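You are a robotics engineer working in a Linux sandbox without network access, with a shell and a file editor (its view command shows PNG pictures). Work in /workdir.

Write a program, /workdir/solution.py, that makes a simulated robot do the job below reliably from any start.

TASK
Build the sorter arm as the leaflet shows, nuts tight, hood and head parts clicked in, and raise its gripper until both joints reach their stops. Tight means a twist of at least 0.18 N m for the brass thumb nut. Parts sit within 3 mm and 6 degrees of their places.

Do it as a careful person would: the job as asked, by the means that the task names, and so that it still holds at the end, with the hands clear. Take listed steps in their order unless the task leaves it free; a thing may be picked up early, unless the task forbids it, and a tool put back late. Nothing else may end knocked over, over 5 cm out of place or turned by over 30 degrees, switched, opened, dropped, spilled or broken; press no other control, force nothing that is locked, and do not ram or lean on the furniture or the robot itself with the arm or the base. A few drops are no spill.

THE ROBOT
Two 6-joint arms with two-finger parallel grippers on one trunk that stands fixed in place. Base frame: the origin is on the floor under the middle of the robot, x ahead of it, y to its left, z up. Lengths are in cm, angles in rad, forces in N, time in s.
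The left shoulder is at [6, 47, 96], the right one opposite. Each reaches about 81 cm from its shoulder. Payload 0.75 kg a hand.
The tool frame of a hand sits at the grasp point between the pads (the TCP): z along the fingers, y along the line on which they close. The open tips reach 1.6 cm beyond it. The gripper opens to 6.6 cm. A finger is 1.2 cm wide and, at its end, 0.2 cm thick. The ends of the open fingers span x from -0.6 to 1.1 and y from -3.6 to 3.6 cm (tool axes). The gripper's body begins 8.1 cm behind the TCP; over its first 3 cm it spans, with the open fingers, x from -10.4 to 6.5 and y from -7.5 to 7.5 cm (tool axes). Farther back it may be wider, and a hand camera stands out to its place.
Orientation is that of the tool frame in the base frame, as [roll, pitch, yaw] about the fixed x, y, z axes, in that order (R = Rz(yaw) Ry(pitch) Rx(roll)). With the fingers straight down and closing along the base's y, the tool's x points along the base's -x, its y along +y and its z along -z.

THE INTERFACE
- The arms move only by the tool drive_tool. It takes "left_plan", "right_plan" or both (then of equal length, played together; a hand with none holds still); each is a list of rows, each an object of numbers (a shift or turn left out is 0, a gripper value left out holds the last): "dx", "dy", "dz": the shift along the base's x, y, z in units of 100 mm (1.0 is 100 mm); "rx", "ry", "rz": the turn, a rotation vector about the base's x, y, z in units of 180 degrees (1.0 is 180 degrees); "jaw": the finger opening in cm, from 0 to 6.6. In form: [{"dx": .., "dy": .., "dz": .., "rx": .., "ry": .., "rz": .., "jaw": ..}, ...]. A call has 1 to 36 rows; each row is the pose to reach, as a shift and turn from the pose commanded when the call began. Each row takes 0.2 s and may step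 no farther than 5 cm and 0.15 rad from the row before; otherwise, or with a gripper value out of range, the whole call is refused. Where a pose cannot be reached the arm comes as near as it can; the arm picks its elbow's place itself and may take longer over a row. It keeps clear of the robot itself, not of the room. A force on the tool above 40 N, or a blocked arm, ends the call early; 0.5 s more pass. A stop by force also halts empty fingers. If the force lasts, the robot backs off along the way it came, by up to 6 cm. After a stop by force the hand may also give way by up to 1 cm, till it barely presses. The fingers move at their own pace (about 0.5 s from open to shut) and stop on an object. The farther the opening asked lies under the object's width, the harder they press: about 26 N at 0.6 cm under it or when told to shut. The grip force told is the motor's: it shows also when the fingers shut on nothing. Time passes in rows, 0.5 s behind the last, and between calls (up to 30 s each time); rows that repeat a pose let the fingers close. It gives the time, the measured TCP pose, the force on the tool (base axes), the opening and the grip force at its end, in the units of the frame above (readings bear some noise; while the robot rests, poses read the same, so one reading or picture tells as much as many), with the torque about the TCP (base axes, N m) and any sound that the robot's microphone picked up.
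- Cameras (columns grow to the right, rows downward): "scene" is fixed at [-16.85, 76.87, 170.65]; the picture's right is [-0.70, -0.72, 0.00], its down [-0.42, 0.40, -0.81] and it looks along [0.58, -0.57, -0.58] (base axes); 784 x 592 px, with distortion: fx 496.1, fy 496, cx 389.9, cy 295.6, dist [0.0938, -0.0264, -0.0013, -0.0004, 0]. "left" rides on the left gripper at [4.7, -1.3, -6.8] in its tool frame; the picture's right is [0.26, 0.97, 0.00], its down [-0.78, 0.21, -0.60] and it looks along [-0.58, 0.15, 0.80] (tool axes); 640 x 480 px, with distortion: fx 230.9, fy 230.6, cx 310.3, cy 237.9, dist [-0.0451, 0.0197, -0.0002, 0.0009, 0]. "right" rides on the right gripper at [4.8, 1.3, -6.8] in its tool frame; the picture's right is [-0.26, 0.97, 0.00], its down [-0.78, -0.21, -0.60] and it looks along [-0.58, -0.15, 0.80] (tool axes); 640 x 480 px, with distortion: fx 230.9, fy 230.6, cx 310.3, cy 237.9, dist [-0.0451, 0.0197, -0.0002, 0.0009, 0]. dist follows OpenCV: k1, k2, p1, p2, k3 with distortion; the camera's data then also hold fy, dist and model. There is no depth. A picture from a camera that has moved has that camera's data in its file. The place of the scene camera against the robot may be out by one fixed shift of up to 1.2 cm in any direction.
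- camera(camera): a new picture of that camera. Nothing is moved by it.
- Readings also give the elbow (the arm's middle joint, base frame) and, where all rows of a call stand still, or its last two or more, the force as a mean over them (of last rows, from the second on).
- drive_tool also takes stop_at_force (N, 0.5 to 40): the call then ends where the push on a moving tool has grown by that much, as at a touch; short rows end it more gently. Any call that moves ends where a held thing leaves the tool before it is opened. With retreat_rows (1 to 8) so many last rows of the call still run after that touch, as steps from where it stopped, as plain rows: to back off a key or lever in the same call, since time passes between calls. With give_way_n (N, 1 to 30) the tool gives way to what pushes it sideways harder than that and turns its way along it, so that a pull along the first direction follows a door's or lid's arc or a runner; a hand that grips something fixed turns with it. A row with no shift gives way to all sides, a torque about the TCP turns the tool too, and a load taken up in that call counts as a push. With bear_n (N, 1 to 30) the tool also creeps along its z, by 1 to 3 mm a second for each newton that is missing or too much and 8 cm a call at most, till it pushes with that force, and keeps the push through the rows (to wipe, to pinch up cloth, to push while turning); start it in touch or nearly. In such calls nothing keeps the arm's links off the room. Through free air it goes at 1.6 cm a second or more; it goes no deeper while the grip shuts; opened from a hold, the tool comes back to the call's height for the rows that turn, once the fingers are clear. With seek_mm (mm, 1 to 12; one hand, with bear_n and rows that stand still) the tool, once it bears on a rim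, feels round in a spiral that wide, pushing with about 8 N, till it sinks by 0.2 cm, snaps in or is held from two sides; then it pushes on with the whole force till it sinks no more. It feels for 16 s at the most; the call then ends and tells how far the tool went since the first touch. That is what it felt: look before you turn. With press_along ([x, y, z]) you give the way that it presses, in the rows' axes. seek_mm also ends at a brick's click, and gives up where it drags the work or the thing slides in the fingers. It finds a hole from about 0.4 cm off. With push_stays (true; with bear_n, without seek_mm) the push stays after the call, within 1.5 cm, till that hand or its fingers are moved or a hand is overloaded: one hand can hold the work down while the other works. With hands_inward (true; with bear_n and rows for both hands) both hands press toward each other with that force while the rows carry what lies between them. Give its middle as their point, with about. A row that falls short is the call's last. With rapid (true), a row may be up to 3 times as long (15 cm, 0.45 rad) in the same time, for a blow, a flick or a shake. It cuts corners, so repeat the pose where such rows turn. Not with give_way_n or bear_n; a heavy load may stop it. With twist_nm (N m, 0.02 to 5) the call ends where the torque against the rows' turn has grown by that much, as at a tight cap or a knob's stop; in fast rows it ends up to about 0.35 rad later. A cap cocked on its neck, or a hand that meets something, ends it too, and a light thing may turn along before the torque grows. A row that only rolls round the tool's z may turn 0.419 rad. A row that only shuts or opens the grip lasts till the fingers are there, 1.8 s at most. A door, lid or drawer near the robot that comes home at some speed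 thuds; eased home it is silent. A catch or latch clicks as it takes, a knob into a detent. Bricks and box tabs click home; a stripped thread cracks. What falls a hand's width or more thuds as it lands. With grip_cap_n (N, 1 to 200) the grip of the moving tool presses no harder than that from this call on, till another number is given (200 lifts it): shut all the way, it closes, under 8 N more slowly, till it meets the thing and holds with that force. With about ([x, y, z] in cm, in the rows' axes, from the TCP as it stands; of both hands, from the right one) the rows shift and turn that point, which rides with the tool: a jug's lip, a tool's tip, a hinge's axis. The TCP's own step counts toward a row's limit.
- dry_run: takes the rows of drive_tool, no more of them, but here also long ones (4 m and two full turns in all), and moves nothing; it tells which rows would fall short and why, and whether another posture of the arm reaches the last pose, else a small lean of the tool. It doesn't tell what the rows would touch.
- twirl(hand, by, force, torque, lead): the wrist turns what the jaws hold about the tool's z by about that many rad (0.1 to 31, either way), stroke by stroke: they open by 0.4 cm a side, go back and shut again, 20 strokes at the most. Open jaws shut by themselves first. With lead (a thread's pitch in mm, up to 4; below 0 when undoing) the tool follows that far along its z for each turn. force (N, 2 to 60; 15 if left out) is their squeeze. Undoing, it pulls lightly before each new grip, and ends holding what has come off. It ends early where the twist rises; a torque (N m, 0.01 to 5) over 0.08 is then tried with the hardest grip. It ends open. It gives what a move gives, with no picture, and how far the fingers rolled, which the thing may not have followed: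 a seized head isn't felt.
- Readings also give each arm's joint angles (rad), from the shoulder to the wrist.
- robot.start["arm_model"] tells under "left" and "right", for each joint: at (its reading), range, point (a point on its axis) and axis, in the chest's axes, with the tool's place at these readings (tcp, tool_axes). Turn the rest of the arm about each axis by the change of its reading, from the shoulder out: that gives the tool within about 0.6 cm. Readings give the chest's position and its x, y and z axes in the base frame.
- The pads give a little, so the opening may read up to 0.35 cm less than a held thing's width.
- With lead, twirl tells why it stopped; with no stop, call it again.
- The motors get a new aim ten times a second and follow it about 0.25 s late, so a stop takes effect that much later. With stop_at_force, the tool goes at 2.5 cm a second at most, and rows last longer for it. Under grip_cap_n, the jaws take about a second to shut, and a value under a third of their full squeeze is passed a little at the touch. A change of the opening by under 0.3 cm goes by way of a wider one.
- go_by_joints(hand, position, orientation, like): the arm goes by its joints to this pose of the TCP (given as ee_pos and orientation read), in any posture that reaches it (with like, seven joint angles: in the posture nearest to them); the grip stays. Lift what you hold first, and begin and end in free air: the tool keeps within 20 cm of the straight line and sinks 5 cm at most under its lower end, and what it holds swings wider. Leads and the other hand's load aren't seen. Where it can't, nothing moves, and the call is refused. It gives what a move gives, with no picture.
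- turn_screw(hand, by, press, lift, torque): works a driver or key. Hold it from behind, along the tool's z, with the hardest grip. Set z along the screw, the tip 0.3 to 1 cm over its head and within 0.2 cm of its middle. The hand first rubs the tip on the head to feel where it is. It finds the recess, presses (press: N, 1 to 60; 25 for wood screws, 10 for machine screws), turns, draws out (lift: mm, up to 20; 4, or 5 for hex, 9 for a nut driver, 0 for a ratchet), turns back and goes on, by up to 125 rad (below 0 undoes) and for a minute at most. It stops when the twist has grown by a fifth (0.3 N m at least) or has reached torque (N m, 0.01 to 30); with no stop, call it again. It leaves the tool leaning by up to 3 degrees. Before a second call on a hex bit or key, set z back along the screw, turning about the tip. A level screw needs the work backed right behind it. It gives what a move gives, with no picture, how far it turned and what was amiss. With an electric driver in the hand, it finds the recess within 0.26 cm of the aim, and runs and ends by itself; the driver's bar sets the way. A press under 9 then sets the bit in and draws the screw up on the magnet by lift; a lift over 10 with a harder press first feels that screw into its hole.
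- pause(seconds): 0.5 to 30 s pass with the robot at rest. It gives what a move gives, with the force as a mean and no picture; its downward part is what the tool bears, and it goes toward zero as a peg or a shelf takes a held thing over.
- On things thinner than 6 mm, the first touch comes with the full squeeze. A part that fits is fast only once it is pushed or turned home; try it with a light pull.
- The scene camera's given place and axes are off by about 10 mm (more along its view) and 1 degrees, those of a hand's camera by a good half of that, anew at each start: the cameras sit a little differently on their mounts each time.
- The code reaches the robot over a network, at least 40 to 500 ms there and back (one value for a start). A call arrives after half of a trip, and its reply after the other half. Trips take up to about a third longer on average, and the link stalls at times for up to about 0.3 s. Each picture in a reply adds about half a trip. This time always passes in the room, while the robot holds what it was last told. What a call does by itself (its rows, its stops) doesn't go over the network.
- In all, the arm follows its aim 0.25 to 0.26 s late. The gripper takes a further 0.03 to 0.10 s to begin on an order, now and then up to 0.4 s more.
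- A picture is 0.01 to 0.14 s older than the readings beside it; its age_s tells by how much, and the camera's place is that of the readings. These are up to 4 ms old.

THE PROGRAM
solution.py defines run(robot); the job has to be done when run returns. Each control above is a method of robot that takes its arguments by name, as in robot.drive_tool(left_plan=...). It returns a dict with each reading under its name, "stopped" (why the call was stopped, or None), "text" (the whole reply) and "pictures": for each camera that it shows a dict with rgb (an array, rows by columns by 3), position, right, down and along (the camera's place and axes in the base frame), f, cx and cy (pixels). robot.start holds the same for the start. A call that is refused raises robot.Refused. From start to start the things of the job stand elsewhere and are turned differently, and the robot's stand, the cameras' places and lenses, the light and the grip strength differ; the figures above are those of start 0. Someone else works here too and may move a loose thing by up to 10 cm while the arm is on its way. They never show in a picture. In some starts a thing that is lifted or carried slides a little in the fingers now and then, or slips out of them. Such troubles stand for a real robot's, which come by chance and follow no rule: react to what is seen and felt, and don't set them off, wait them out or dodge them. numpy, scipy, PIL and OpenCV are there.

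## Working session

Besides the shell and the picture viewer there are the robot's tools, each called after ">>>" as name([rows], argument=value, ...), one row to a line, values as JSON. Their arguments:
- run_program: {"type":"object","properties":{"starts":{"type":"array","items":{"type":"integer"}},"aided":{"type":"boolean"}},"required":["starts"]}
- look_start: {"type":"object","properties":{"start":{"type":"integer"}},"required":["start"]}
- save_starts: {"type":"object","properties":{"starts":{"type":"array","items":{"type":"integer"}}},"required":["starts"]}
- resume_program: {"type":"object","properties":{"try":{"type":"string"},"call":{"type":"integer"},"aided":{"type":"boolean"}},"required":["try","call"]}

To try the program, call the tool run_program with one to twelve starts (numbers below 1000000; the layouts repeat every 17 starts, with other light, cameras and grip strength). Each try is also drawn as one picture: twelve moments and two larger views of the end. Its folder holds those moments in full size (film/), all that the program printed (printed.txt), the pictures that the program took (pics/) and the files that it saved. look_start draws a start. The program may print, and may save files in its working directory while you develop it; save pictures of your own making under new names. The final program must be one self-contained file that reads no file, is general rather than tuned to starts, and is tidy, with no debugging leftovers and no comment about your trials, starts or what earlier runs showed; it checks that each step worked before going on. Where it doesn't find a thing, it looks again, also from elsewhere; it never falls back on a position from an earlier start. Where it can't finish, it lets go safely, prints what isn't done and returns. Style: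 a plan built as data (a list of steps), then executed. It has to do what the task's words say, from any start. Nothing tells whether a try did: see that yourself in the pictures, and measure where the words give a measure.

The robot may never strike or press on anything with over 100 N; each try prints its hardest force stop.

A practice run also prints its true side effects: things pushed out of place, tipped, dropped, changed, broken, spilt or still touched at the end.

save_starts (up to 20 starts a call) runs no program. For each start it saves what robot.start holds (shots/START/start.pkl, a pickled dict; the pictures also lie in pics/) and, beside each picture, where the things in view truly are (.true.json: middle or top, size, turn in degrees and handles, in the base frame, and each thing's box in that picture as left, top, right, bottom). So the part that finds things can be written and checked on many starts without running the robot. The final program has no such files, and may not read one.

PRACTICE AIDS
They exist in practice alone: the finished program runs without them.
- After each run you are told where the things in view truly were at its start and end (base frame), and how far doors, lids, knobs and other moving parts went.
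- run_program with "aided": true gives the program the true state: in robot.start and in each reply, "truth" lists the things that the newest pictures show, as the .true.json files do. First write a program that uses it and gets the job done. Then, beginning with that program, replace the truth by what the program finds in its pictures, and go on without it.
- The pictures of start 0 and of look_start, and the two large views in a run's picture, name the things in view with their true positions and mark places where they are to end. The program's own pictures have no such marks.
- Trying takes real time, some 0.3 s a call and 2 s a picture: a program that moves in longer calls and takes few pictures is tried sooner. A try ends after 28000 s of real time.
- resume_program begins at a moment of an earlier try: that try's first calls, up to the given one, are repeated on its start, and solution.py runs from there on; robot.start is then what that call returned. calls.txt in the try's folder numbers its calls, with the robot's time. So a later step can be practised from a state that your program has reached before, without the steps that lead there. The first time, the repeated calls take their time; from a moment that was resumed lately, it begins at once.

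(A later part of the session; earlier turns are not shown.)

```bash
cd /workdir && cat src/a_kin.py src/b_solid.py
```

```text
import functools
import itertools
import math
from dataclasses import dataclass

import cv2
import numpy as np
from scipy.spatial.transform import Rotation

DEG = math.pi / 180
UP = np.array([0, 0, 1.0])
DOWN = np.diag([-1.0, 1.0, -1.0])


# ---------------------------------------------------------------- rigid motions

def rot(vector):
    """Rotation matrix of a rotation vector."""
    return cv2.Rodrigues(np.asarray(vector, float).reshape(3, 1).copy())[0]


def rotvec(matrix):
    return Rotation.from_matrix(matrix[:3, :3]).as_rotvec()


def rot_x(a):
    c, s = math.cos(a), math.sin(a)
    return np.array([[1, 0, 0], [0, c, -s], [0, s, c]])


def rot_y(a):
    c, s = math.cos(a), math.sin(a)
    return np.array([[c, 0, s], [0, 1, 0], [-s, 0, c]])


def rot_z(a):
    c, s = math.cos(a), math.sin(a)
    return np.array([[c, -s, 0], [s, c, 0], [0, 0, 1]])


def pose(place=(0, 0, 0), axes=None):
    result = np.eye(4)
    result[:3, 3] = place
    if axes is not None:
        result[:3, :3] = axes
    return result


def inv(frame):
    return pose(-frame[:3, :3].T @ frame[:3, 3], frame[:3, :3].T)


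def apply(frame, points):
    return np.asarray(points, float) @ frame[:3, :3].T + frame[:3, 3]


def shifted(frame, by):
    return pose(frame[:3, 3] + by, frame[:3, :3])


def raised(frame, height):
    return shifted(frame, height * UP)


def nudged(frame, step):
    """The frame shifted by step[:3] and turned about its own origin by step[3:] (outer axes)."""
    return pose(frame[:3, 3] + step[:3], rot(step[3:]) @ frame[:3, :3])


def difference(frame, reference):
    """The step that nudges reference into frame."""
    return np.r_[frame[:3, 3] - reference[:3, 3], rotvec(frame[:3, :3] @ reference[:3, :3].T)]


def yaw_of(frame):
    return math.atan2(frame[1, 0], frame[0, 0])


def tilt_of(frame):
    return math.acos(max(-1.0, min(1.0, frame[2, 2])))


def norm(vector):
    return float(np.linalg.norm(vector))


def unit(vectors):
    vectors = np.asarray(vectors, float)
    return vectors / np.maximum(np.linalg.norm(vectors, axis=-1, keepdims=True), 1e-12)


# ---------------------------------------------------------------- arm kinematics

UPPER_ARM, ELBOW_SKEW, FOREARM, HAND = 30.594, 0.1974, 30.0, 20.0
JOINT_LOW = np.array([-3.05, -1.81, 0.04, -3.05, -1.83, -3.05])
JOINT_HIGH = np.array([3.05, 1.22, 3.10, 3.05, 2.19, 3.05])


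class Chain:
    """Waist, shoulder, elbow and a three-joint wrist; the left arm mirrors the right one."""

    def __init__(self, shoulder, sign):
        self.shoulder = np.array(shoulder, float)
        self.sign = sign

    def links(self, q):
        """Tool pose, and a point on each joint's axis and that axis."""
        s = self.sign
        waist = rot_z(s * q[0])
        elbow = self.shoulder + UPPER_ARM * waist @ rot_y(q[1] + ELBOW_SKEW)[:, 2]
        forearm = waist @ rot_y(q[1] + q[2]) @ rot_z(s * q[3])
        wrist = elbow + FOREARM * forearm[:, 2]
        hand = forearm @ rot_y(q[4]) @ rot_z(s * q[5])
        points = np.array([self.shoulder, self.shoulder, elbow, wrist, wrist, wrist])
        axes = np.array([s * waist[:, 2], waist[:, 1], waist[:, 1], s * forearm[:, 2], forearm[:, 1], s * hand[:, 2]])
        return pose(wrist + HAND * hand[:, 2], hand), points, axes

    def forward(self, q):
        return self.links(q)[0]

    def jacobian(self, q):
        tool, points, axes = self.links(q)
        return np.c_[np.cross(axes, tool[:3, 3] - points), axes].T

    def stretch(self, tool):
        """Distance from the shoulder to the wrist."""
        return norm(tool[:3, 3] - HAND * tool[:3, 2] - self.shoulder)

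    def inverse(self, tool, near=None):
        """Joint angles with the elbow up and the wrist bent forward; out of reach the arm points at the place."""
        x, y, z = tool[:3, 3] - HAND * tool[:3, 2] - self.shoulder
        span = min(math.sqrt(x * x + y * y + z * z), UPPER_ARM + FOREARM - 1e-6)
        bend = math.acos(max(-1.0, (span ** 2 - UPPER_ARM ** 2 - FOREARM ** 2) / (2 * UPPER_ARM * FOREARM)))
        lean = math.atan2(math.hypot(x, y), z) - math.atan2(FOREARM * math.sin(bend), UPPER_ARM + FOREARM * math.cos(bend))
        heading = math.atan2(y, x)
        m = (rot_z(heading) @ rot_y(lean + bend)).T @ tool[:3, :3]
        q = np.array([self.sign * heading, lean - ELBOW_SKEW, bend + ELBOW_SKEW, self.sign * math.atan2(m[1, 2], m[0, 2]),
                      math.acos(min(1.0, max(-1.0, m[2, 2]))), self.sign * math.atan2(m[2, 1], -m[2, 0])])
        if near is not None:
            q[[3, 5]] += 2 * math.pi * np.round((near - q)[[3, 5]] / (2 * math.pi))
        return q


# ---------------------------------------------------------------- solids made of convex pieces

NOTHING, PLAIN, METAL, WOOD, ORANGE, BRASS, BLACK, WHITE, BLUE, GREEN, YELLOW, RED, GLASS, FINGER, HOLE, KNURL = range(16)


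def rectangle(x, y, z):
    return np.array([(x[0], y[0], z), (x[1], y[0], z), (x[1], y[1], z), (x[0], y[1], z)], float)


def box(material, x, y, z):
    """A piece is (material, one end's outline, the other end's outline, whether its sides are round).
    A single number for x or y is half the width about zero."""
    x, y = [(-a, a) if np.isscalar(a) else a for a in (x, y)]
    return material, rectangle(x, y, z[0]), rectangle(x, y, z[1]), False


def bevelled(material, x, y, height, bevel):
    def level(inset, z):
        a, b, c = x - inset, y - inset, bevel - 0.5 * inset
        return np.array([(a, b - c, z), (a - c, b, z), (c - a, b, z), (-a, b - c, z),
                         (-a, c - b, z), (c - a, -b, z), (a - c, -b, z), (a, c - b, z)])
    levels = level(bevel, 0), level(0, bevel), level(0, height - bevel), level(bevel, height)
    return [(material, low, high, False) for low, high in zip(levels, levels[1:])]


def slab(material, outline, axis, span):
    """A convex outline in the two other axes, drawn out along one axis."""
    return material, *[np.insert(np.array(outline, float), axis, level, axis=1) for level in span], False


def rod(material, start, end, radius, sides=16):
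    start, end = np.array(start, float), np.array(end, float)
    along = unit(end - start)
    first = unit(np.cross(along, (0, 1, 0) if abs(along[1]) < 0.9 else (1, 0, 0)))
    angles = np.arange(sides)[:, None] * 2 * math.pi / sides
    ring = (np.cos(angles) * first + np.sin(angles) * np.cross(along, first)) / math.cos(math.pi / sides) ** 0.67
    return material, start + radius * ring, end + radius * ring, True


def peg(material, x, y, z, radius, sides=16):
    return rod(material, (x, y, z[0]), (x, y, z[1]), radius, sides)


def moved(frame, pieces):
    return [(material, apply(frame, a), apply(frame, b), smooth) for material, a, b, smooth in pieces]


class Solid:
    def __init__(self, pieces):
        self.pieces = pieces
        corners, normals, anchors, edges, starts = [], [], [], [], []
        for index, (_, a, b, smooth) in enumerate(pieces):
            n, v, f = len(a), len(corners), len(normals)
            middle = (a.mean(0) + b.mean(0)) / 2
            sides = np.cross(np.roll(b, -1, 0) - a, b - np.roll(a, -1, 0))
            caps = [np.cross(e - e.mean(0), np.roll(e, -1, 0) - e.mean(0)).sum(0) for e in (a, b)]
            points = np.r_[a, a[:1], b[:1]]
            outward = unit(np.r_[sides, caps])
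            outward *= np.sign(((points - middle) * outward).sum(1))[:, None]
            starts.append(f)
            corners += [*a, *b]
            normals += list(outward)
            anchors += list(points)
            for i in range(n):
                j = (i + 1) % n
                edges += [(v + i, v + j, f + i, f + n, index, 0), (v + n + i, v + n + j, f + i, f + n + 1, index, 0),
                          (v + j, v + n + j, f + i, f + j, index, smooth)]
        self.corners, self.normals, self.edges = np.array(corners), np.array(normals), np.array(edges, int)
        self.offsets = (self.normals * anchors).sum(1)
        self.starts = np.array(starts)
        self.counts = np.diff(np.r_[self.starts, len(normals)])
        self.materials = np.array([p[0] for p in pieces])
        clouds = [np.r_[p[1], p[2]] for p in pieces]
        self.middles = np.array([(c.min(0) + c.max(0)) / 2 for c in clouds])
        self.radii = np.array([np.linalg.norm(c - m, axis=1).max() for c, m in zip(clouds, self.middles)])
        self.low, self.high = self.corners.min(0), self.corners.max(0)

    def planes(self, index):
        span = slice(self.starts[index], self.starts[index] + self.counts[index])
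        return self.normals[span], self.offsets[span]

    def cast(self, origin, rays):
        """Distance along each unit ray to the first piece that it meets, and that piece (-1: none)."""
        depth, piece = np.full(len(rays), np.inf), np.full(len(rays), -1)
        to = self.middles - origin
        along = rays @ to.T
        near = (to * to).sum(1) - along * np.abs(along) < self.radii ** 2
        for index in np.flatnonzero(near.any(0)):
            chosen = np.flatnonzero(near[:, index])
            normals, offsets = self.planes(index)
            rate = normals @ rays[chosen].T
            reach = (offsets - normals @ origin)[:, None] / np.where(rate == 0, 1e-12, rate)
            enter = np.where(rate < 0, reach, 0).max(0)
            hit = (enter < np.where(rate >= 0, reach, np.inf).min(0)) & (enter < depth[chosen])
            depth[chosen[hit]], piece[chosen[hit]] = enter[hit], index
        return depth, piece

    def distance(self, points, within=3.0):
        """How far each point lies outside the solid (a lower bound, at most within)."""
        result = np.full(len(points), float(within))
        close = np.flatnonzero(((points > self.low - within) & (points < self.high + within)).all(1))
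        if len(close):
            points = points[close]
            square = (points ** 2).sum(1)[:, None] - 2 * points @ self.middles.T + (self.middles ** 2).sum(1)
            near = square < (self.radii + within) ** 2
            for index in np.flatnonzero(near.any(0)):
                chosen = np.flatnonzero(near[:, index])
                normals, offsets = self.planes(index)
                gap = (normals @ points[chosen].T - offsets[:, None]).max(0)
                result[close[chosen]] = np.minimum(result[close[chosen]], gap)
        return result

    def points(self):
        """Points along all edges, for clearance checks."""
        spacing = 0.6
        a, b = self.corners[self.edges[:, 0]], self.corners[self.edges[:, 1]]
        counts = np.ceil(np.linalg.norm(b - a, axis=1) / spacing).astype(int) + 1
        points = np.concatenate([np.linspace(p, q, n) for p, q, n in zip(a, b, counts)])
        return points[np.unique(np.round(points / (0.6 * spacing)), axis=0, return_index=True)[1]]


def gap_between(solid, frame, other, within):
    """The clearance (at most within) between a solid at that pose in the other's frame, and the other."""
    corners = apply(frame, solid.corners)
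    if (corners.min(0) > other.high + within).any() or (corners.max(0) < other.low - within).any():
        return within
    return min(other.distance(apply(frame, solid.points), within).min(), solid.distance(apply(inv(frame), other.points), within).min())


def cast_all(things, rays):
    """things: (solid, pose in the camera's frame). Gives depth, material and the number of the thing."""
    depth, material, which = np.full(len(rays), np.inf), np.zeros(len(rays), int), np.full(len(rays), -1)
    for number, (solid, frame) in enumerate(things):
        reach, piece = solid.cast(inv(frame)[:3, 3], rays @ frame[:3, :3])
        nearer = reach < depth
        depth[nearer], material[nearer], which[nearer] = reach[nearer], solid.materials[piece[nearer]], number
    return depth, material, which
```

```bash
cd /workdir && cat src/c_models.py
```

```text
# ---------------------------------------------------------------- the hand, the kit's base and its parts

def finger_pieces():
    def wedge(outline, thickness):
        inner = np.array([(x, 0.1 * (TIP - z), z) for x, z in outline])
        return FINGER, inner, inner + [(0, thickness(z), 0) for _, z in outline], False
    return [wedge([(0.03, TIP), (1.03, TIP), (2.16, -3.9), (-2.41, -5.1)], lambda z: 0.165 + 0.318 * (TIP - z)),
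            wedge([(1.9, -3.55), (2.69, -4.26), (2.93, -4.7), (2.93, -5.1), (2.64, -5.55), (2.08, -5.75), (-1.8, -5.8),
                   (-2.26, -5.55), (-2.41, -5.1)], lambda z: 1.87),
            box(FINGER, (-1.71, 2.08), (0.76, 2.6), (-8.1, -5.8))]


@functools.lru_cache(maxsize=64)
def fingers(gap):
    one = moved(pose((0, gap / 2, 0)), finger_pieces())
    return Solid(one + moved(pose(axes=np.diag([1, -1, 1])), one))


@functools.lru_cache(maxsize=64)
def padded_fingers(gap):
    return Solid(fingers(gap).pieces + [box(FINGER, 0.6, (s * gap / 2, s * (gap / 2 + 0.2)), (0, TIP)) for s in (1, -1)])


TIP, WIDE_OPEN = 1.6, 6.6
HAND_BODY = Solid([box(FINGER, (-1.9, 2.4), 7.6, (-11.2, -8.1)), box(FINGER, (4.2, 6.5), 2.2, (-9.6, -7.0)),
                   box(FINGER, (1.7, 6.0), 2.0, (-13.5, -9.6)), box(FINGER, (-7.0, 1.7), 1.8, (-15.0, -11.2)),
                   slab(FINGER, [(-8.4, -10.0), (-10.4, -10.4), (-12.7, -13.0), (-11.0, -15.5), (-6.3, -15.0), (-6.3, -11.4)], 1, (-2.4, 2.4)),
                   peg(FINGER, 0, 0, (-24, -15), 4.2, 8)])


def wall(axis, inner, outward, span, z, thickness=0.27):
    """A pocket's wall with its lead-in."""
    outer = inner + outward * thickness
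    return slab(ORANGE, [(inner, z[0]), (outer, z[0]), (outer, z[1] - 0.08), (inner + outward * 0.255, z[1]), (inner, z[1] - 0.24)],
                axis, span)


def pocket(x, y, half_x, half_y, z):
    return [piece for s in (1, -1) for piece in (wall(1, x + s * half_x, s, (y - half_y - 0.27, y + half_y + 0.27), z),
                                                 wall(0, y + s * half_y, s, (x - half_x - 0.27, x + half_x + 0.27), z))]


# The base's frame: origin on the desk under the middle of its board, x toward the head, z up.
DESK, BOARD_TOP, DECK_TOP, POST_TOP, HEAD_TOP = 75.0, 1.5, 6.7, 9.25, 9.2
TURRET_X, ARM_Y, POST_X, POST_Y, PAD_X, FRONT_Y = -8.75, 1.0, 5.25, 5.82, 2.29, -6.0
SHOULDER_PIVOT, ELBOW_PIVOT = np.array([TURRET_X, ARM_Y, 10.8]), np.array([1.3, ARM_Y, 19.2])


def base_pieces():
    x, y = TURRET_X, ARM_Y
    pieces = [box(WOOD, 18.25, 9, (0, BOARD_TOP)), box(WOOD, (12, 13.9), (y - 1, y + 1), (BOARD_TOP, HEAD_TOP - 0.4)),
              box(METAL, (x - 4.4, x + 4.4), (y - 4.66, y + 4.66), (DECK_TOP - 0.4, DECK_TOP)),
              peg(PLAIN, x, y, (BOARD_TOP, DECK_TOP - 0.4), 4.0),
              box(ORANGE, (PAD_X - 3.31, PAD_X + 3.31), (FRONT_Y - 2.11, FRONT_Y + 2.11), (BOARD_TOP, 1.9)),
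              *pocket(-15.35, 0, 1.09, 2.1, (BOARD_TOP, 3.4)), *pocket(11.76, FRONT_Y, 3.53, 1.77, (BOARD_TOP, 2.31))]
    for s in (1, -1):
        pieces += [box(METAL, (x - 6.02, x + 6.02), (y + s * 4.66, y + s * 7.82), (DECK_TOP - 0.4, DECK_TOP)),
                   wall(0, y + s * 7.49, s, (x - 2.57, x + 2.57), (DECK_TOP, 7.43), 0.32),
                   slab(PLAIN, [(x - 2.7, DECK_TOP), (x + 2.7, DECK_TOP), (x + 2, 11.5), (x + 1, 12.6), (x, 12.85), (x - 1, 12.6),
                                (x - 2, 11.5)], 1, (y + s * 1.9, y + s * 2.25)),
                   peg(BRASS, PAD_X + s * 2.5, FRONT_Y + s * 1.2, (1.9, 2.4), 0.34, 10),
                   peg(BRASS, PAD_X + s * 2.5, FRONT_Y + s * 1.2, (2.4, 2.87), 0.17, 10)]
        for u, top in ((-1, 10.5), (1, 10.1)):
            pieces += [wall(1, x + u * 2.57, u, (y + s * near, y + s * far), (DECK_TOP, 7.92), 0.49)
                       for near, far in ((4.24, 7.52), (3.02, 3.71))]
            pieces += [peg(METAL, x + u * POST_X, y + s * POST_Y, (DECK_TOP, POST_TOP), 0.6),
                       peg(METAL, x + u * POST_X, y + s * POST_Y, (POST_TOP, top), 0.29, 10)]
    return pieces


def upper_arm_pieces():
    outline = [(TURRET_X - 1.6, 10.6), (TURRET_X + 1, 9.5), (2.5, 18.1), (2.9, 19.5), (1.9, 20.7), (0.3, 20.4), (TURRET_X - 1.1, 12)]
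    return [slab(PLAIN, outline, 1, (ARM_Y + s * 1.4, ARM_Y + s * 1.85)) for s in (1, -1)]


def forearm_pieces():
    pieces = [rod(PLAIN, (0.5, ARM_Y, 20.4), (8.2, ARM_Y, 9.8), 1.2),
              box(METAL, (6.9, 18.05), (ARM_Y - 1.9, ARM_Y + 1.9), (HEAD_TOP - 0.4, HEAD_TOP))]
    pieces += [box(PLAIN, (7.2, 8.9), (ARM_Y + s * 1.2, ARM_Y + s * 1.5), (HEAD_TOP, 11.1)) for s in (1, -1)]
    for x, half_x, half_y in ((10.6, 0.78, 1.53), (13.21, 0.73, 1.34), (16.23, 1.33, 1.63)):
        pieces += pocket(x, ARM_Y, half_x, half_y, (HEAD_TOP, 9.88))
    return pieces


BASE = Solid(base_pieces() + upper_arm_pieces() + forearm_pieces())


# A part's frame: origin under the middle of its body, z up, x and y as the base's when it is in place.
def banded_servo(x, y, band, levels, ears, label):
    return [box(material, x, y, z) for material, z in zip((BLACK, band, BLACK), zip(levels, levels[1:]))] + [
        box(BLACK, *ears), box(METAL, x + 0.01, *label)]


def claw_pieces():
    outlines = ([(1.3, 0.63), (1.3, 1.35), (3.6, 2.09), (3.6, 1.41)], [(5.75, 0.42), (5.75, 0.77), (3.6, 2.09), (3.6, 1.41)])
    return [box(BLACK, 1.27, 1.54, (0, 2.1))] + [
        slab(METAL, np.array(outline) * (1, s), 2, (1.0, 1.7)) for outline in outlines for s in (1, -1)]


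SHAPES = {
    'battery': bevelled(BLUE, 3.5, 1.68, 2.0, 0.14) + [box(WHITE, 2.63, 1.23, (1.9, 2.01))],
    'turret servo': banded_servo(0.99, 2.0, RED, (0, 0.9, 2.56, 3.65), (0.84, 2.7, (2.78, 3.03)), (1.44, (1.0, 2.3))) + [
        peg(WHITE, 0, 1.0, (4.1, 4.6), 1.15), peg(WHITE, 0, 1.0, (4.6, 6.0), 0.72)],
    'large servo': [box(BLACK, 2.49, 2.19, (0, 2.5)), box(BLACK, 3.3, (1.13, 1.41), (0.22, 2.28)),
                    box(WHITE, 1.8, (-0.91, 0.6), (2.4, 2.51)), rod(METAL, (1.27, 2.6, 1.25), (1.27, 2.98, 1.25), 1.0)],
    'strap': [box(ORANGE, 6.2, 0.89, (0, 0.6))] + [peg(HOLE, s * POST_X, 0, (0.5, 0.605), 0.37, 10) for s in (1, -1)],
    'thumb nut': [peg(BRASS, 0, 0, (1.3, 1.405), 1.29, 24), peg(KNURL, 0, 0, (0.3, 1.4), 1.3, 24), peg(HOLE, 0, 0, (1.3, 1.41), 0.35, 10)],
    'servo board': [box(GREEN, 3.0, 1.79, (0, 0.16)), box(METAL, 0.9, 0.79, (0.16, 1.6)),
                    box(BLUE, (-2.81, -1.91), (0.02, 1.61), (0.16, 1.03)), box(BLACK, (1.41, 2.78), (-1.6, -0.96), (0.16, 0.9))] + [
        peg(HOLE, s * 2.5, s * 1.19, (0.06, 0.165), 0.23, 8) for s in (1, -1)],
    'hood': [box(GLASS, 3.6, 2.4, (0, 3.0))],
    'wrist servo': banded_servo(0.75, 1.48, BLUE, (0, 0.66, 1.97, 2.65), (0.61, 1.8, (2.02, 2.22)), (1.07, (0.75, 1.76))) + [
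        peg(WHITE, 0, 0.74, (2.95, 3.2), 0.65)],
    'wrist camera': [box(YELLOW, 0.68, 1.28, (0, 4.38)), rod(HOLE, (0.68, 0, 3.4), (1.22, 0, 3.4), 0.66)],
    'claw': claw_pieces(),
}


@dataclass(frozen=True)
class Grip:
    """Where a part may be pinched: the closing line's yaw (degrees), the width there and spots for the fingertips."""
    yaws: tuple
    width: float
    spots: tuple
    lean: int = 45
    cost: float = 0.0


class Kind:
    """A kind of part. It looks and fits the same after 1 / folds of a turn; it is spotted by its colour."""

    def __init__(self, name, colour, folds, grips, number=1):
        self.name, self.colour, self.folds, self.grips, self.number = name, colour, folds, grips, number
        self.solid = Solid(SHAPES[name])
        self.core = self.solid.middles[self.solid.materials == colour][0]
        self.radius = float(np.linalg.norm(self.solid.corners - self.core, axis=1).max())


KINDS = {kind.name: kind for kind in (
    Kind('battery', BLUE, 2, [Grip((90,), 3.36, ((0, 0, 1.0),))]),
    Kind('turret servo', BLACK, 1, [Grip((0, 45, 90, 135), 1.44, ((0, 1.0, 4.8),))]),
    Kind('large servo', BLACK, 1, [Grip((0,), 4.98, ((0, -0.3, 1.4), (0, -1.0, 1.4), (0, -1.6, 1.4)))], number=2),
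    Kind('strap', ORANGE, 2, [Grip((90,), 1.78, ((0, 0, 0.08),), lean=30)], number=2),
    Kind('thumb nut', BRASS, 36, [Grip((0,), 2.6, ((0, 0, 0.4),), lean=12)], number=2),
    Kind('servo board', GREEN, 1, [Grip((0,), 1.8, ((0, 0, 0.5),)), Grip((90,), 1.58, ((0, 0, 0.5),))]),
    Kind('hood', GLASS, 2, [Grip((90,), 4.8, tuple((x, 0, 2.0) for x in (0, -2.0, 2.0, -2.7, 2.7)))]),
    Kind('wrist servo', BLACK, 1, [Grip((0,), 1.5, ((0, 0, 1.2),)), Grip((90,), 3.6, ((0, 0, 1.4),), cost=1.0)]),
    Kind('wrist camera', YELLOW, 1, [Grip((90,), 2.56, ((0, 0, 2.4),))]),
    Kind('claw', BLACK, 1, [Grip((90,), 3.08, ((0, 0, 0.9),))]))}


@dataclass(frozen=True)
class Seat:
    """A part's place on the base; entry is the height above it at which the part meets its guide."""
    kind: str
    place: tuple
    entry: float
    yaw: float = 0.0

    @property
    def frame(self):
        return pose(self.place, rot_z(self.yaw * DEG))


BATTERY_BAY = Seat('battery', (11.76, FRONT_Y, BOARD_TOP), 0.81)
TURRET_POCKET = Seat('turret servo', (-15.35, 0, BOARD_TOP), 1.9)
CRADLES = [Seat('large servo', (TURRET_X, ARM_Y + s * 5.25, DECK_TOP), 1.22, 90 + s * 90) for s in (1, -1)]
STRAP_POSTS = [Seat('strap', (TURRET_X, ARM_Y + s * POST_Y, POST_TOP), 1.25) for s in (1, -1)]
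STUDS = [Seat('thumb nut', (TURRET_X - POST_X, ARM_Y + s * POST_Y, POST_TOP + 0.6), 0.65) for s in (1, -1)]
BOARD_PINS = Seat('servo board', (PAD_X, FRONT_Y, 2.4), 0.47)
HOOD_PAD = Seat('hood', (PAD_X, FRONT_Y, BOARD_TOP), 2.5)
HEAD_POCKETS = [Seat(kind, (x, ARM_Y, HEAD_TOP), 0.68) for kind, x in (('wrist servo', 10.6), ('wrist camera', 13.21), ('claw', 16.23))]
```

```bash
cd /workdir && cat src/d_vision.py src/e_arm.py
```

```text
# ---------------------------------------------------------------- pictures and model fitting

def ramp(value, zero, one):
    return np.clip((value - zero) / (one - zero), 0, 1)


def darkness(light):
    return ramp(np.log(light + 0.03), 0.2, -2.0)


def golden(warm, sunny):
    return ramp(sunny, 0.20, 0.90) * ramp(warm, 0.58, 0.38) * ramp(warm, -0.45, -0.20)


# How much a colour looks like a material, from warm = log(R/G), sunny = log(G/B) and light (the desk: 0, 0, 1).
LOOKS = {
    ORANGE: lambda warm, sunny, light: ramp(warm, 0.17, 0.68) * ramp(sunny, 0.15, 0.55),
    BRASS: lambda warm, sunny, light: golden(warm, sunny) * ramp(light, 0.1, 0.6),
    KNURL: lambda warm, sunny, light: 0.5 * golden(warm, sunny) + 0.8 * darkness(light),
    YELLOW: lambda warm, sunny, light: golden(warm, sunny) * ramp(light, 0.1, 0.4),
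    RED: lambda warm, sunny, light: ramp(warm, 0.35, 0.80) * ramp(sunny, 0.90, 0.50),
    BLUE: lambda warm, sunny, light: ramp(sunny, -0.25, -0.65) * ramp(warm, 0.0, -0.20),
    GREEN: lambda warm, sunny, light: ramp(warm, -0.20, -0.65) * ramp(sunny, -0.15, 0.15),
    BLACK: lambda warm, sunny, light: ramp(np.log(light + 0.03), -0.35, -2.0) * ramp(np.hypot(warm, sunny), 1.05, 0.7),
    HOLE: lambda warm, sunny, light: 1.3 * darkness(light),
    WHITE: lambda warm, sunny, light: ramp(light, 0.40, 0.75) * ramp(np.hypot(warm, sunny), 0.45, 0.25),
    GLASS: lambda warm, sunny, light: ramp(warm, -0.03, -0.10) * ramp(light, 0.2, 0.3) * ramp(np.hypot(warm, sunny), 0.75, 0.55),
}


class Picture:
    """Geometry works in the camera's frame and in ideal picture coordinates (x/z, y/z)."""

    def __init__(self, data, tint=None):
        self.rgb = cv2.GaussianBlur(data['rgb'].astype(np.float32), (0, 0), 0.6)
        self.focal = float(data['f'])
        self.matrix = np.array([[data['f'], 0, data['cx']], [0, data.get('fy', data['f']), data['cy']], [0, 0, 1.0]])
        self.distortion = np.array(data.get('dist', np.zeros(5)), float)
        self.size = np.array(self.rgb.shape[1::-1])
        red, green, blue = np.moveaxis(np.log(self.rgb + 8), 2, 0)
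        bright = self.rgb.max(2)
        warm, sunny, light = red - green, green - blue, bright / np.percentile(bright[::4, ::4], 85)
        if tint is None:
            desk = (light > 0.8) & (np.hypot(warm, sunny) < 0.55)
            tint = np.median(warm[desk]), np.median(sunny[desk])
        self.tint = tint
        self.colours = warm - tint[0], sunny - tint[1], light
        self.maps = {}

    def looks(self, material):
        if material not in self.maps:
            self.maps[material] = LOOKS[material](*self.colours).astype(np.float32)
        return self.maps[material]

    def bare(self):
        """1 where the picture shows a light, even surface of the desk's colour."""
        warm, sunny, light = self.colours
        shade = cv2.GaussianBlur(np.log(light + 0.03), (0, 0), 1.0)
        slope = np.hypot(cv2.Sobel(shade, cv2.CV_32F, 1, 0), cv2.Sobel(shade, cv2.CV_32F, 0, 1)) / 8
        return ((light > 0.45) & (np.hypot(warm, sunny) < 0.16) & (slope < 0.035)).astype(np.float32)

    def pixels(self, ideal):
        x, y = ideal[..., 0], ideal[..., 1]
        k1, k2, p1, p2, k3 = self.distortion
        r2 = np.minimum(x * x + y * y, 5.0)
        gain = 1 + r2 * (k1 + r2 * (k2 + r2 * k3))
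        x, y = x * gain + 2 * p1 * x * y + p2 * (r2 + 2 * x * x), y * gain + p1 * (r2 + 2 * y * y) + 2 * p2 * x * y
        return np.stack([x * self.matrix[0, 0] + self.matrix[0, 2], y * self.matrix[1, 1] + self.matrix[1, 2]], -1)

    def rays(self, pixels):
        ideal = cv2.undistortPoints(np.asarray(pixels, float).reshape(-1, 1, 2), self.matrix, self.distortion)
        return rays_of(ideal.reshape(-1, 2))

    def shows(self, points, margin=4):
        at = self.pixels(ideal_of(points))
        return (points[:, 2] > 1) & ((at >= margin) & (at <= self.size - 1 - margin)).all(1)


def ideal_of(points):
    return points[:, :2] / np.maximum(points[:, 2:], 1e-3)


def rays_of(ideal):
    return unit(np.c_[ideal, np.ones(len(ideal))])


def sample(image, pixels):
    pixels = pixels.astype(np.float32)
    return cv2.remap(image, pixels[..., 0], pixels[..., 1], cv2.INTER_LINEAR, borderMode=cv2.BORDER_REPLICATE)


class Outline:
    """Points on the visible edges of a posed solid, with the material on either side of each."""

    def __init__(self, picture, solid, frame, others=(), spacing=3.0):
        edges = solid.edges
        a, b = solid.corners[edges[:, 0]], solid.corners[edges[:, 1]]
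        eye = inv(frame)[:3, 3]
        first, second = [((eye - a) * solid.normals[edges[:, k]]).sum(1) > 0 for k in (2, 3)]
        a, b = apply(frame, a), apply(frame, b)
        usable = np.where(edges[:, 5] > 0, first != second, first | second)
        counts = np.linalg.norm(ideal_of(a) - ideal_of(b), axis=1) * picture.focal / spacing
        counts = np.minimum(counts + (np.arange(len(counts)) * 0.618) % 1, 90).astype(int) * usable
        edge = np.repeat(np.arange(len(edges)), counts)
        share = (np.arange(len(edge)) - (np.cumsum(counts) - counts)[edge] + 0.5) / counts[edge]
        points = a[edge] + (b - a)[edge] * share[:, None]
        side = unit(np.cross(points, (b - a)[edge]))
        outward = (solid.normals[edges[edge, 2]] + solid.normals[edges[edge, 3]]) @ frame[:3, :3].T
        side *= np.where((side * outward).sum(1) < 0, -1, 1)[:, None]
        keep = np.flatnonzero(picture.shows(points))
        ideal, normal = ideal_of(points[keep]), unit(side[keep, :2])
        step = normal * 1.3 / picture.focal
        depth, material, which = (v.reshape(3, -1) for v in cast_all(
            [(solid, frame), *others], rays_of(np.r_[ideal, ideal - step, ideal + step])))
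        limit = np.linalg.norm(points[keep], axis=1) - 0.08
        covered = ((which[1:] > 0) & (depth[1:] < limit - 0.3)).any(0) | (material[1:] == FINGER).any(0) & (solid.materials[0] != FINGER)
        good = (depth[0] > limit) & ~covered & (material[1] != material[2]) & (material[1:] != PLAIN).all(0)
        keep = keep[good]
        self.edge, self.share, self.normal = edge[keep], share[keep], normal[good]
        self.points = apply(inv(frame), points[keep])
        self.inner, self.outer = (np.where(m == FINGER, BLACK, m) for m in material[1:, good])
        self.telling = np.isin(self.inner, list(LOOKS)).astype(int) + np.isin(self.outer, list(LOOKS))

    def contrast(self, picture, pixels):
        """Inner material's look minus outer material's look at rows of pixels, a row for each point."""
        result = np.zeros(pixels.shape[:2], np.float32)
        for material in set(self.inner) | set(self.outer):
            if material in LOOKS:
                sign = (self.inner == material).astype(int) - (self.outer == material)
                rows = np.flatnonzero(sign)
                if len(rows):
                    result[rows] += sign[rows, None] * sample(picture.looks(material), pixels[rows])
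        return result / np.maximum(self.telling, 1)[:, None]

    def measure(self, picture, frame, reach):
        """Offset (px) along each normal of the edge in the picture, and how good a match that edge is."""
        ideal = ideal_of(apply(frame, self.points))
        steps = np.arange(-reach - 2, reach + 3)
        pixels = picture.pixels(ideal[:, None] + self.normal[:, None] * steps[:, None] / picture.focal)
        colour = sample(picture.rgb, pixels)
        slope = np.linalg.norm(colour[:, 2:] - colour[:, :-2], axis=2)
        before, here, after = slope[:, :-2], slope[:, 1:-1], slope[:, 2:]
        contrast = self.contrast(picture, pixels)
        match = np.clip(1.5 * (contrast[:, :-4] - contrast[:, 4:]), 0, 1)
        match[self.telling == 0] = 0.25 if reach <= 3 else 0
        quality = match * ramp(here / (colour[:, 2:-2].max(2) + 60), 0.03, 0.11) * ((here >= before) & (here > after))
        best = (quality * np.exp(-0.7 * (steps[2:-2] / reach) ** 2)).argmax(1)
        rows = np.arange(len(best))
        before, here, after = before[rows, best], here[rows, best], after[rows, best]
        fraction = np.clip(0.5 * (after - before) / np.maximum(2 * here - before - after, 1e-3), -0.5, 0.5)
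        return best - reach + fraction, quality[rows, best]

    def best_shift(self, picture, frame, reach, step=2):
        """The shift in the picture (px) at which the materials match best, and the mean match there."""
        axis = np.arange(-reach, reach + 1, step)
        shifts = np.stack(np.meshgrid(axis, axis), -1).reshape(-1, 2)
        ideal = ideal_of(apply(frame, self.points))
        sides = [self.contrast(picture, picture.pixels(ideal + self.normal * k / picture.focal)[:, None] + shifts) for k in (-2, 2)]
        score = (sides[0] - sides[1]).sum(0) / max(np.count_nonzero(self.telling), 1)
        best = (score * (1 - 0.1 * (shifts ** 2).sum(1) / reach ** 2)).argmax()
        return shifts[best], float(score[best])


class Fit:
    """Fits a solid's pose in the camera's frame. The pose may leave the guess by a step (shift, turn) taken
    in the frame hinge, with the given standard deviations."""

    def __init__(self, picture, solid, guess, hinge, spread, others=(), search=0, reaches=(6, 4, 3, 2), spacing=3.0):
        self.guess, self.hinge, self.step = guess, hinge, np.zeros(6)
        self.prior = np.diag(1 / np.array(spread, float) ** 2)
        self.frame, self.information = guess, self.prior
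        self.count = self.found = self.score = self.merit = 0
        if search:
            outline = Outline(picture, solid, guess, others, 1.5 * spacing)
            if np.count_nonzero(outline.telling) < 8:
                return
            shift, _ = outline.best_shift(picture, guess, search, 2 if search <= 24 else 3)
            self.solve(picture, outline, outline.normal @ shift, 0.2 * (outline.telling > 0), 20.0)
        for reach in reaches:
            self.outline = outline = Outline(picture, solid, self.frame, others, spacing)
            if len(outline.points) < 6:
                return
            offset, quality = outline.measure(picture, self.frame, reach)
            self.agree = (np.abs(self.solve(picture, outline, offset, quality, 0.3 * reach)) < 1.1) * ramp(quality, 0.05, 0.4)
        telling = outline.telling > 0
        self.count, self.found = np.count_nonzero(telling), float(self.agree[telling].sum())
        self.score = self.found / max(self.count, 1)
        self.merit = (self.found + self.agree[~telling].sum()) / max(self.count + 0.6 * np.count_nonzero(~telling), 1)

    def solve(self, picture, outline, offset, weight, tolerance):
        target = (ideal_of(apply(self.frame, outline.points)) * outline.normal).sum(1) * picture.focal + offset
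        axes = self.hinge[:3, :3]
        for turn in range(5):
            points = apply(self.frame, outline.points)
            along = (ideal_of(points) * outline.normal).sum(1)
            error = target - along * picture.focal
            rate = np.c_[outline.normal, -along] * (picture.focal / points[:, 2:])
            arm = points - apply(self.hinge, self.step[:3])
            slopes = np.c_[rate @ axes, np.cross(arm, rate) @ axes]
            weighted = slopes.T * (0.6 * weight / (1 + (error / (tolerance * max(1, 3 - turn))) ** 2) ** 2)
            self.information = weighted @ slopes + self.prior
            change = np.linalg.solve(self.information, weighted @ error - self.prior @ self.step)
            self.step = np.r_[self.step[:3] + change[:3], rotvec(rot(change[3:]) @ rot(self.step[3:]))]
            self.frame = self.hinge @ pose(self.step[:3], rot(self.step[3:])) @ inv(self.hinge) @ self.guess
        return error - slopes @ change

    def doubt(self, point):
        """Standard deviation, along the hinge's axes, of a point given in the camera's frame."""
        arm = apply(inv(self.hinge), point) - self.step[:3]
        slopes = np.c_[np.eye(3), np.cross(np.eye(3), arm).T]
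        return np.sqrt(np.diag(slopes @ np.linalg.inv(self.information) @ slopes.T))


# ---------------------------------------------------------------- the arms

class Trouble(Exception):
    """A step didn't go as planned."""


class Arm:
    """One arm. Poses are those of the true fingers; errors holds what the joint readings leave out:
    six joint offsets, a shift of the shoulder and a shift of the tool."""

    FRICTION = np.array([0.002, 0.011, 0.006, 0.002, 0.003, 0.003])
    MAX_STRETCH = 60.25

    def __init__(self, robot, side):
        self.robot, self.side = robot, side
        self.sign = 1 if side == 'left' else -1
        self.chain = Chain((6, 47 * self.sign, 96), -self.sign)
        self.errors = -0.45 * np.eye(12)[8]
        self.held = self.in_hand = None
        self.take(robot.start)
        self.resume()
        data = robot.start['pictures'][side]
        left, _, right = np.linalg.svd(np.array([data['right'], data['down'], data['along']], float).T)
        self.mount = inv(self.reading) @ pose(data['position'], left @ right)

    def take(self, reply):
        def value(name):
            return reply[f'{self.side}_{name}']
        self.reply = reply
        self.reading = pose(value('ee_pos'), Rotation.from_euler('xyz', value('orientation')).as_matrix())
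        self.angles = self.chain.inverse(self.reading, np.array(value('joint angles'))[[0, 1, 3, 4, 5, 6]])
        self.gap, self.squeeze = value('finger_gap'), value('gripper_force')

    def resume(self):
        """Takes the reading as the aim, where the commanded pose isn't known."""
        self.aim, self.sense = self.angles, np.zeros(6)
        self.order = self.order_for(self.aim)
        self.command = self.chain.forward(self.order)

    def order_for(self, angles):
        """The joint order that brings the readings to these angles, against sag and friction."""
        reach = norm((self.chain.forward(angles)[:3, 3] - self.chain.shoulder)[:2])
        order = angles + self.FRICTION * self.sense - (0, 0.00047 * reach, 0.005, 0, 0, 0)
        order[2] = max(order[2], ELBOW_SKEW + 0.06)
        return order

    def tool_at(self, angles, errors=None):
        errors = self.errors if errors is None else errors
        return shifted(self.chain.forward(angles + errors[:6]), errors[6:9]) @ pose(errors[9:])

    @property
    def tool(self):
        return self.tool_at(self.angles)

    def angles_for(self, tool):
        """The readings at which the fingers have this pose, or None if it is out of reach."""
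        tool = shifted(tool @ pose(-self.errors[9:]), -self.errors[6:9])
        angles = self.chain.inverse(tool) - self.errors[:6]
        bend = angles[2] - ELBOW_SKEW
        inside = (angles > JOINT_LOW).all() and (angles < JOINT_HIGH).all() and angles[4] > 0.15 and bend > 0.13
        return angles if inside and self.chain.stretch(tool) < self.MAX_STRETCH else None

    def rows_through(self, orders, pace):
        """Poses that lead through the joint orders in steps of at most pace (cm)."""
        poses, last = [], self.order
        for order in orders:
            for count in itertools.count(1):
                leg = [self.chain.forward(q) for q in np.linspace(last, order, count + 1)]
                steps = [difference(b, a) for a, b in zip(leg, leg[1:])]
                if all(norm(step[:3]) < pace and norm(step[3:]) < min(0.125, 0.06 * pace) for step in steps):
                    break
            poses += leg[1:]
            last = order
        return poses

    def send(self, poses, jaw=None, **options):
        """Plays the poses; gives the reason if the robot stopped on the way."""
        for first in range(0, len(poses), 36):
            rows = []
            for goal in poses[first:first + 36]:
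                step = difference(goal, self.command) / (10, 10, 10, math.pi, math.pi, math.pi)
                rows.append(dict(zip(('dx', 'dy', 'dz', 'rx', 'ry', 'rz'), step.tolist()), **({} if jaw is None else {'jaw': jaw})))
            self.take(self.robot.drive_tool(**{self.side + '_plan': rows}, **options))
            self.command = goal
            if self.reply['stopped']:
                self.resume()
                return self.reply['stopped']
        return None

    def follow(self, path, pace=3.0, learn=0.7, jaw=None, **options):
        """Drives the readings along a path of joint angles. In free air the remaining error is learnt."""
        orders = []
        for angles in path:
            self.sense = np.where(np.abs(angles - self.aim) > 0.0015, np.sign(angles - self.aim), self.sense)
            self.aim = angles
            orders.append(self.order_for(angles))
        poses = self.rows_through(orders, pace)
        self.order = orders[-1]
        stopped = self.send(poses + poses[-1:], jaw, **options)
        if not stopped:
            self.command = nudged(self.command, learn * difference(self.reading, self.chain.forward(self.aim)))
        return stopped

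    def line(self, *goals):
        """Joint angles along straight lines from the aim through the goals."""
        path, last = [], self.tool_at(self.aim)
        for goal in goals:
            step = difference(goal, last)
            count = int(max(norm(step[:3]) / 1.2, norm(step[3:]) / 0.1)) + 1
            path += [self.angles_for(nudged(last, step * (k + 1) / count)) for k in range(count)]
            last = goal
        if path[-1] is None:
            raise Trouble(f'the {self.side} arm does not reach')
        return [angles for angles in path if angles is not None]

    def glide(self, *goals, pace=1.25, **options):
        return self.follow(self.line(*goals), pace, **options)

    def settle(self, goal, tolerance=0.06, tries=4, rise=0.8):
        """Comes down on the goal again and again, so that friction acts alike, till the fingers are there."""
        for _ in range(tries):
            error = difference(self.tool, goal)
            if norm(error[:2]) < tolerance and abs(error[2]) < 2.5 * tolerance and norm(error[3:]) < 0.012:
                break
            stopped = self.glide(raised(goal, rise), goal)
            if stopped:
                raise Trouble(stopped)

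    def grip(self, jaw, **options):
        self.send([self.command] * 3, float(min(jaw, WIDE_OPEN)), **options)


class Calibration:
    """A Kalman filter over both arms' errors and the base's place (x, y, z, yaw), fed with sightings of the base."""

    ARM_SPREAD = [0.02, 0.02, 0.02, 0.05, 0.05, 0.05, 0.5, 0.5, 0.5, 0.1, 0.1, 0.1]
    WOBBLE = np.array([0.08, 0.08, 0.08, 0.003, 0.003, 0.003])

    def __init__(self, arms):
        self.arms = arms
        self.state = np.r_[arms[0].errors, arms[1].errors, 0, 0, DESK, 0]
        self.covariance = np.diag(np.r_[self.ARM_SPREAD, self.ARM_SPREAD, 1, 1, 1, 1] ** 2)

    def base(self, state=None):
        x, y, z, yaw = (self.state if state is None else state)[24:]
        return pose((x, y, z), rot_z(yaw))

    def restart_base(self, frame):
        for index, value, spread in ((24, frame[0, 3], 10), (25, frame[1, 3], 10), (27, yaw_of(frame), 0.5)):
            self.state[index] = value
            self.covariance[index] = self.covariance[:, index] = 0
            self.covariance[index, index] = spread ** 2

    def update(self, arm, angles, fit):
        """Takes in a fit of the base; gives the likeliest pose of the base in that camera's frame."""
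        first = 12 * self.arms.index(arm)

        def sighted(values):
            eye = arm.tool_at(angles, values[first:first + 12]) @ pose(values[28:31], rot(values[31:])) @ arm.mount
            return inv(eye) @ self.base(values[:28])

        def misfit(values):
            return difference(inv(fit.hinge) @ sighted(values) @ inv(fit.frame) @ fit.hinge, np.eye(4))

        start = values = np.r_[self.state, np.zeros(6)]
        covariance = np.diag(np.r_[np.zeros(24), 0.02, 0.02, 0, 0.0005, self.WOBBLE] ** 2)
        covariance[:28, :28] += self.covariance
        for _ in range(3):
            error = misfit(values)
            slopes = np.array([(misfit(values + 1e-5 * axis) - error) / 1e-5 for axis in np.eye(34)]).T
            gain = covariance @ slopes.T @ np.linalg.inv(slopes @ covariance @ slopes.T + 4 * np.linalg.inv(fit.information))
            values = start - gain @ (error + slopes @ (start - values))
        self.state, self.covariance = values[:28], (covariance - gain @ slopes @ covariance)[:28, :28]
        for number, each in enumerate(self.arms):
            each.errors = self.state[12 * number:12 * number + 12]
        return sighted(values)
```

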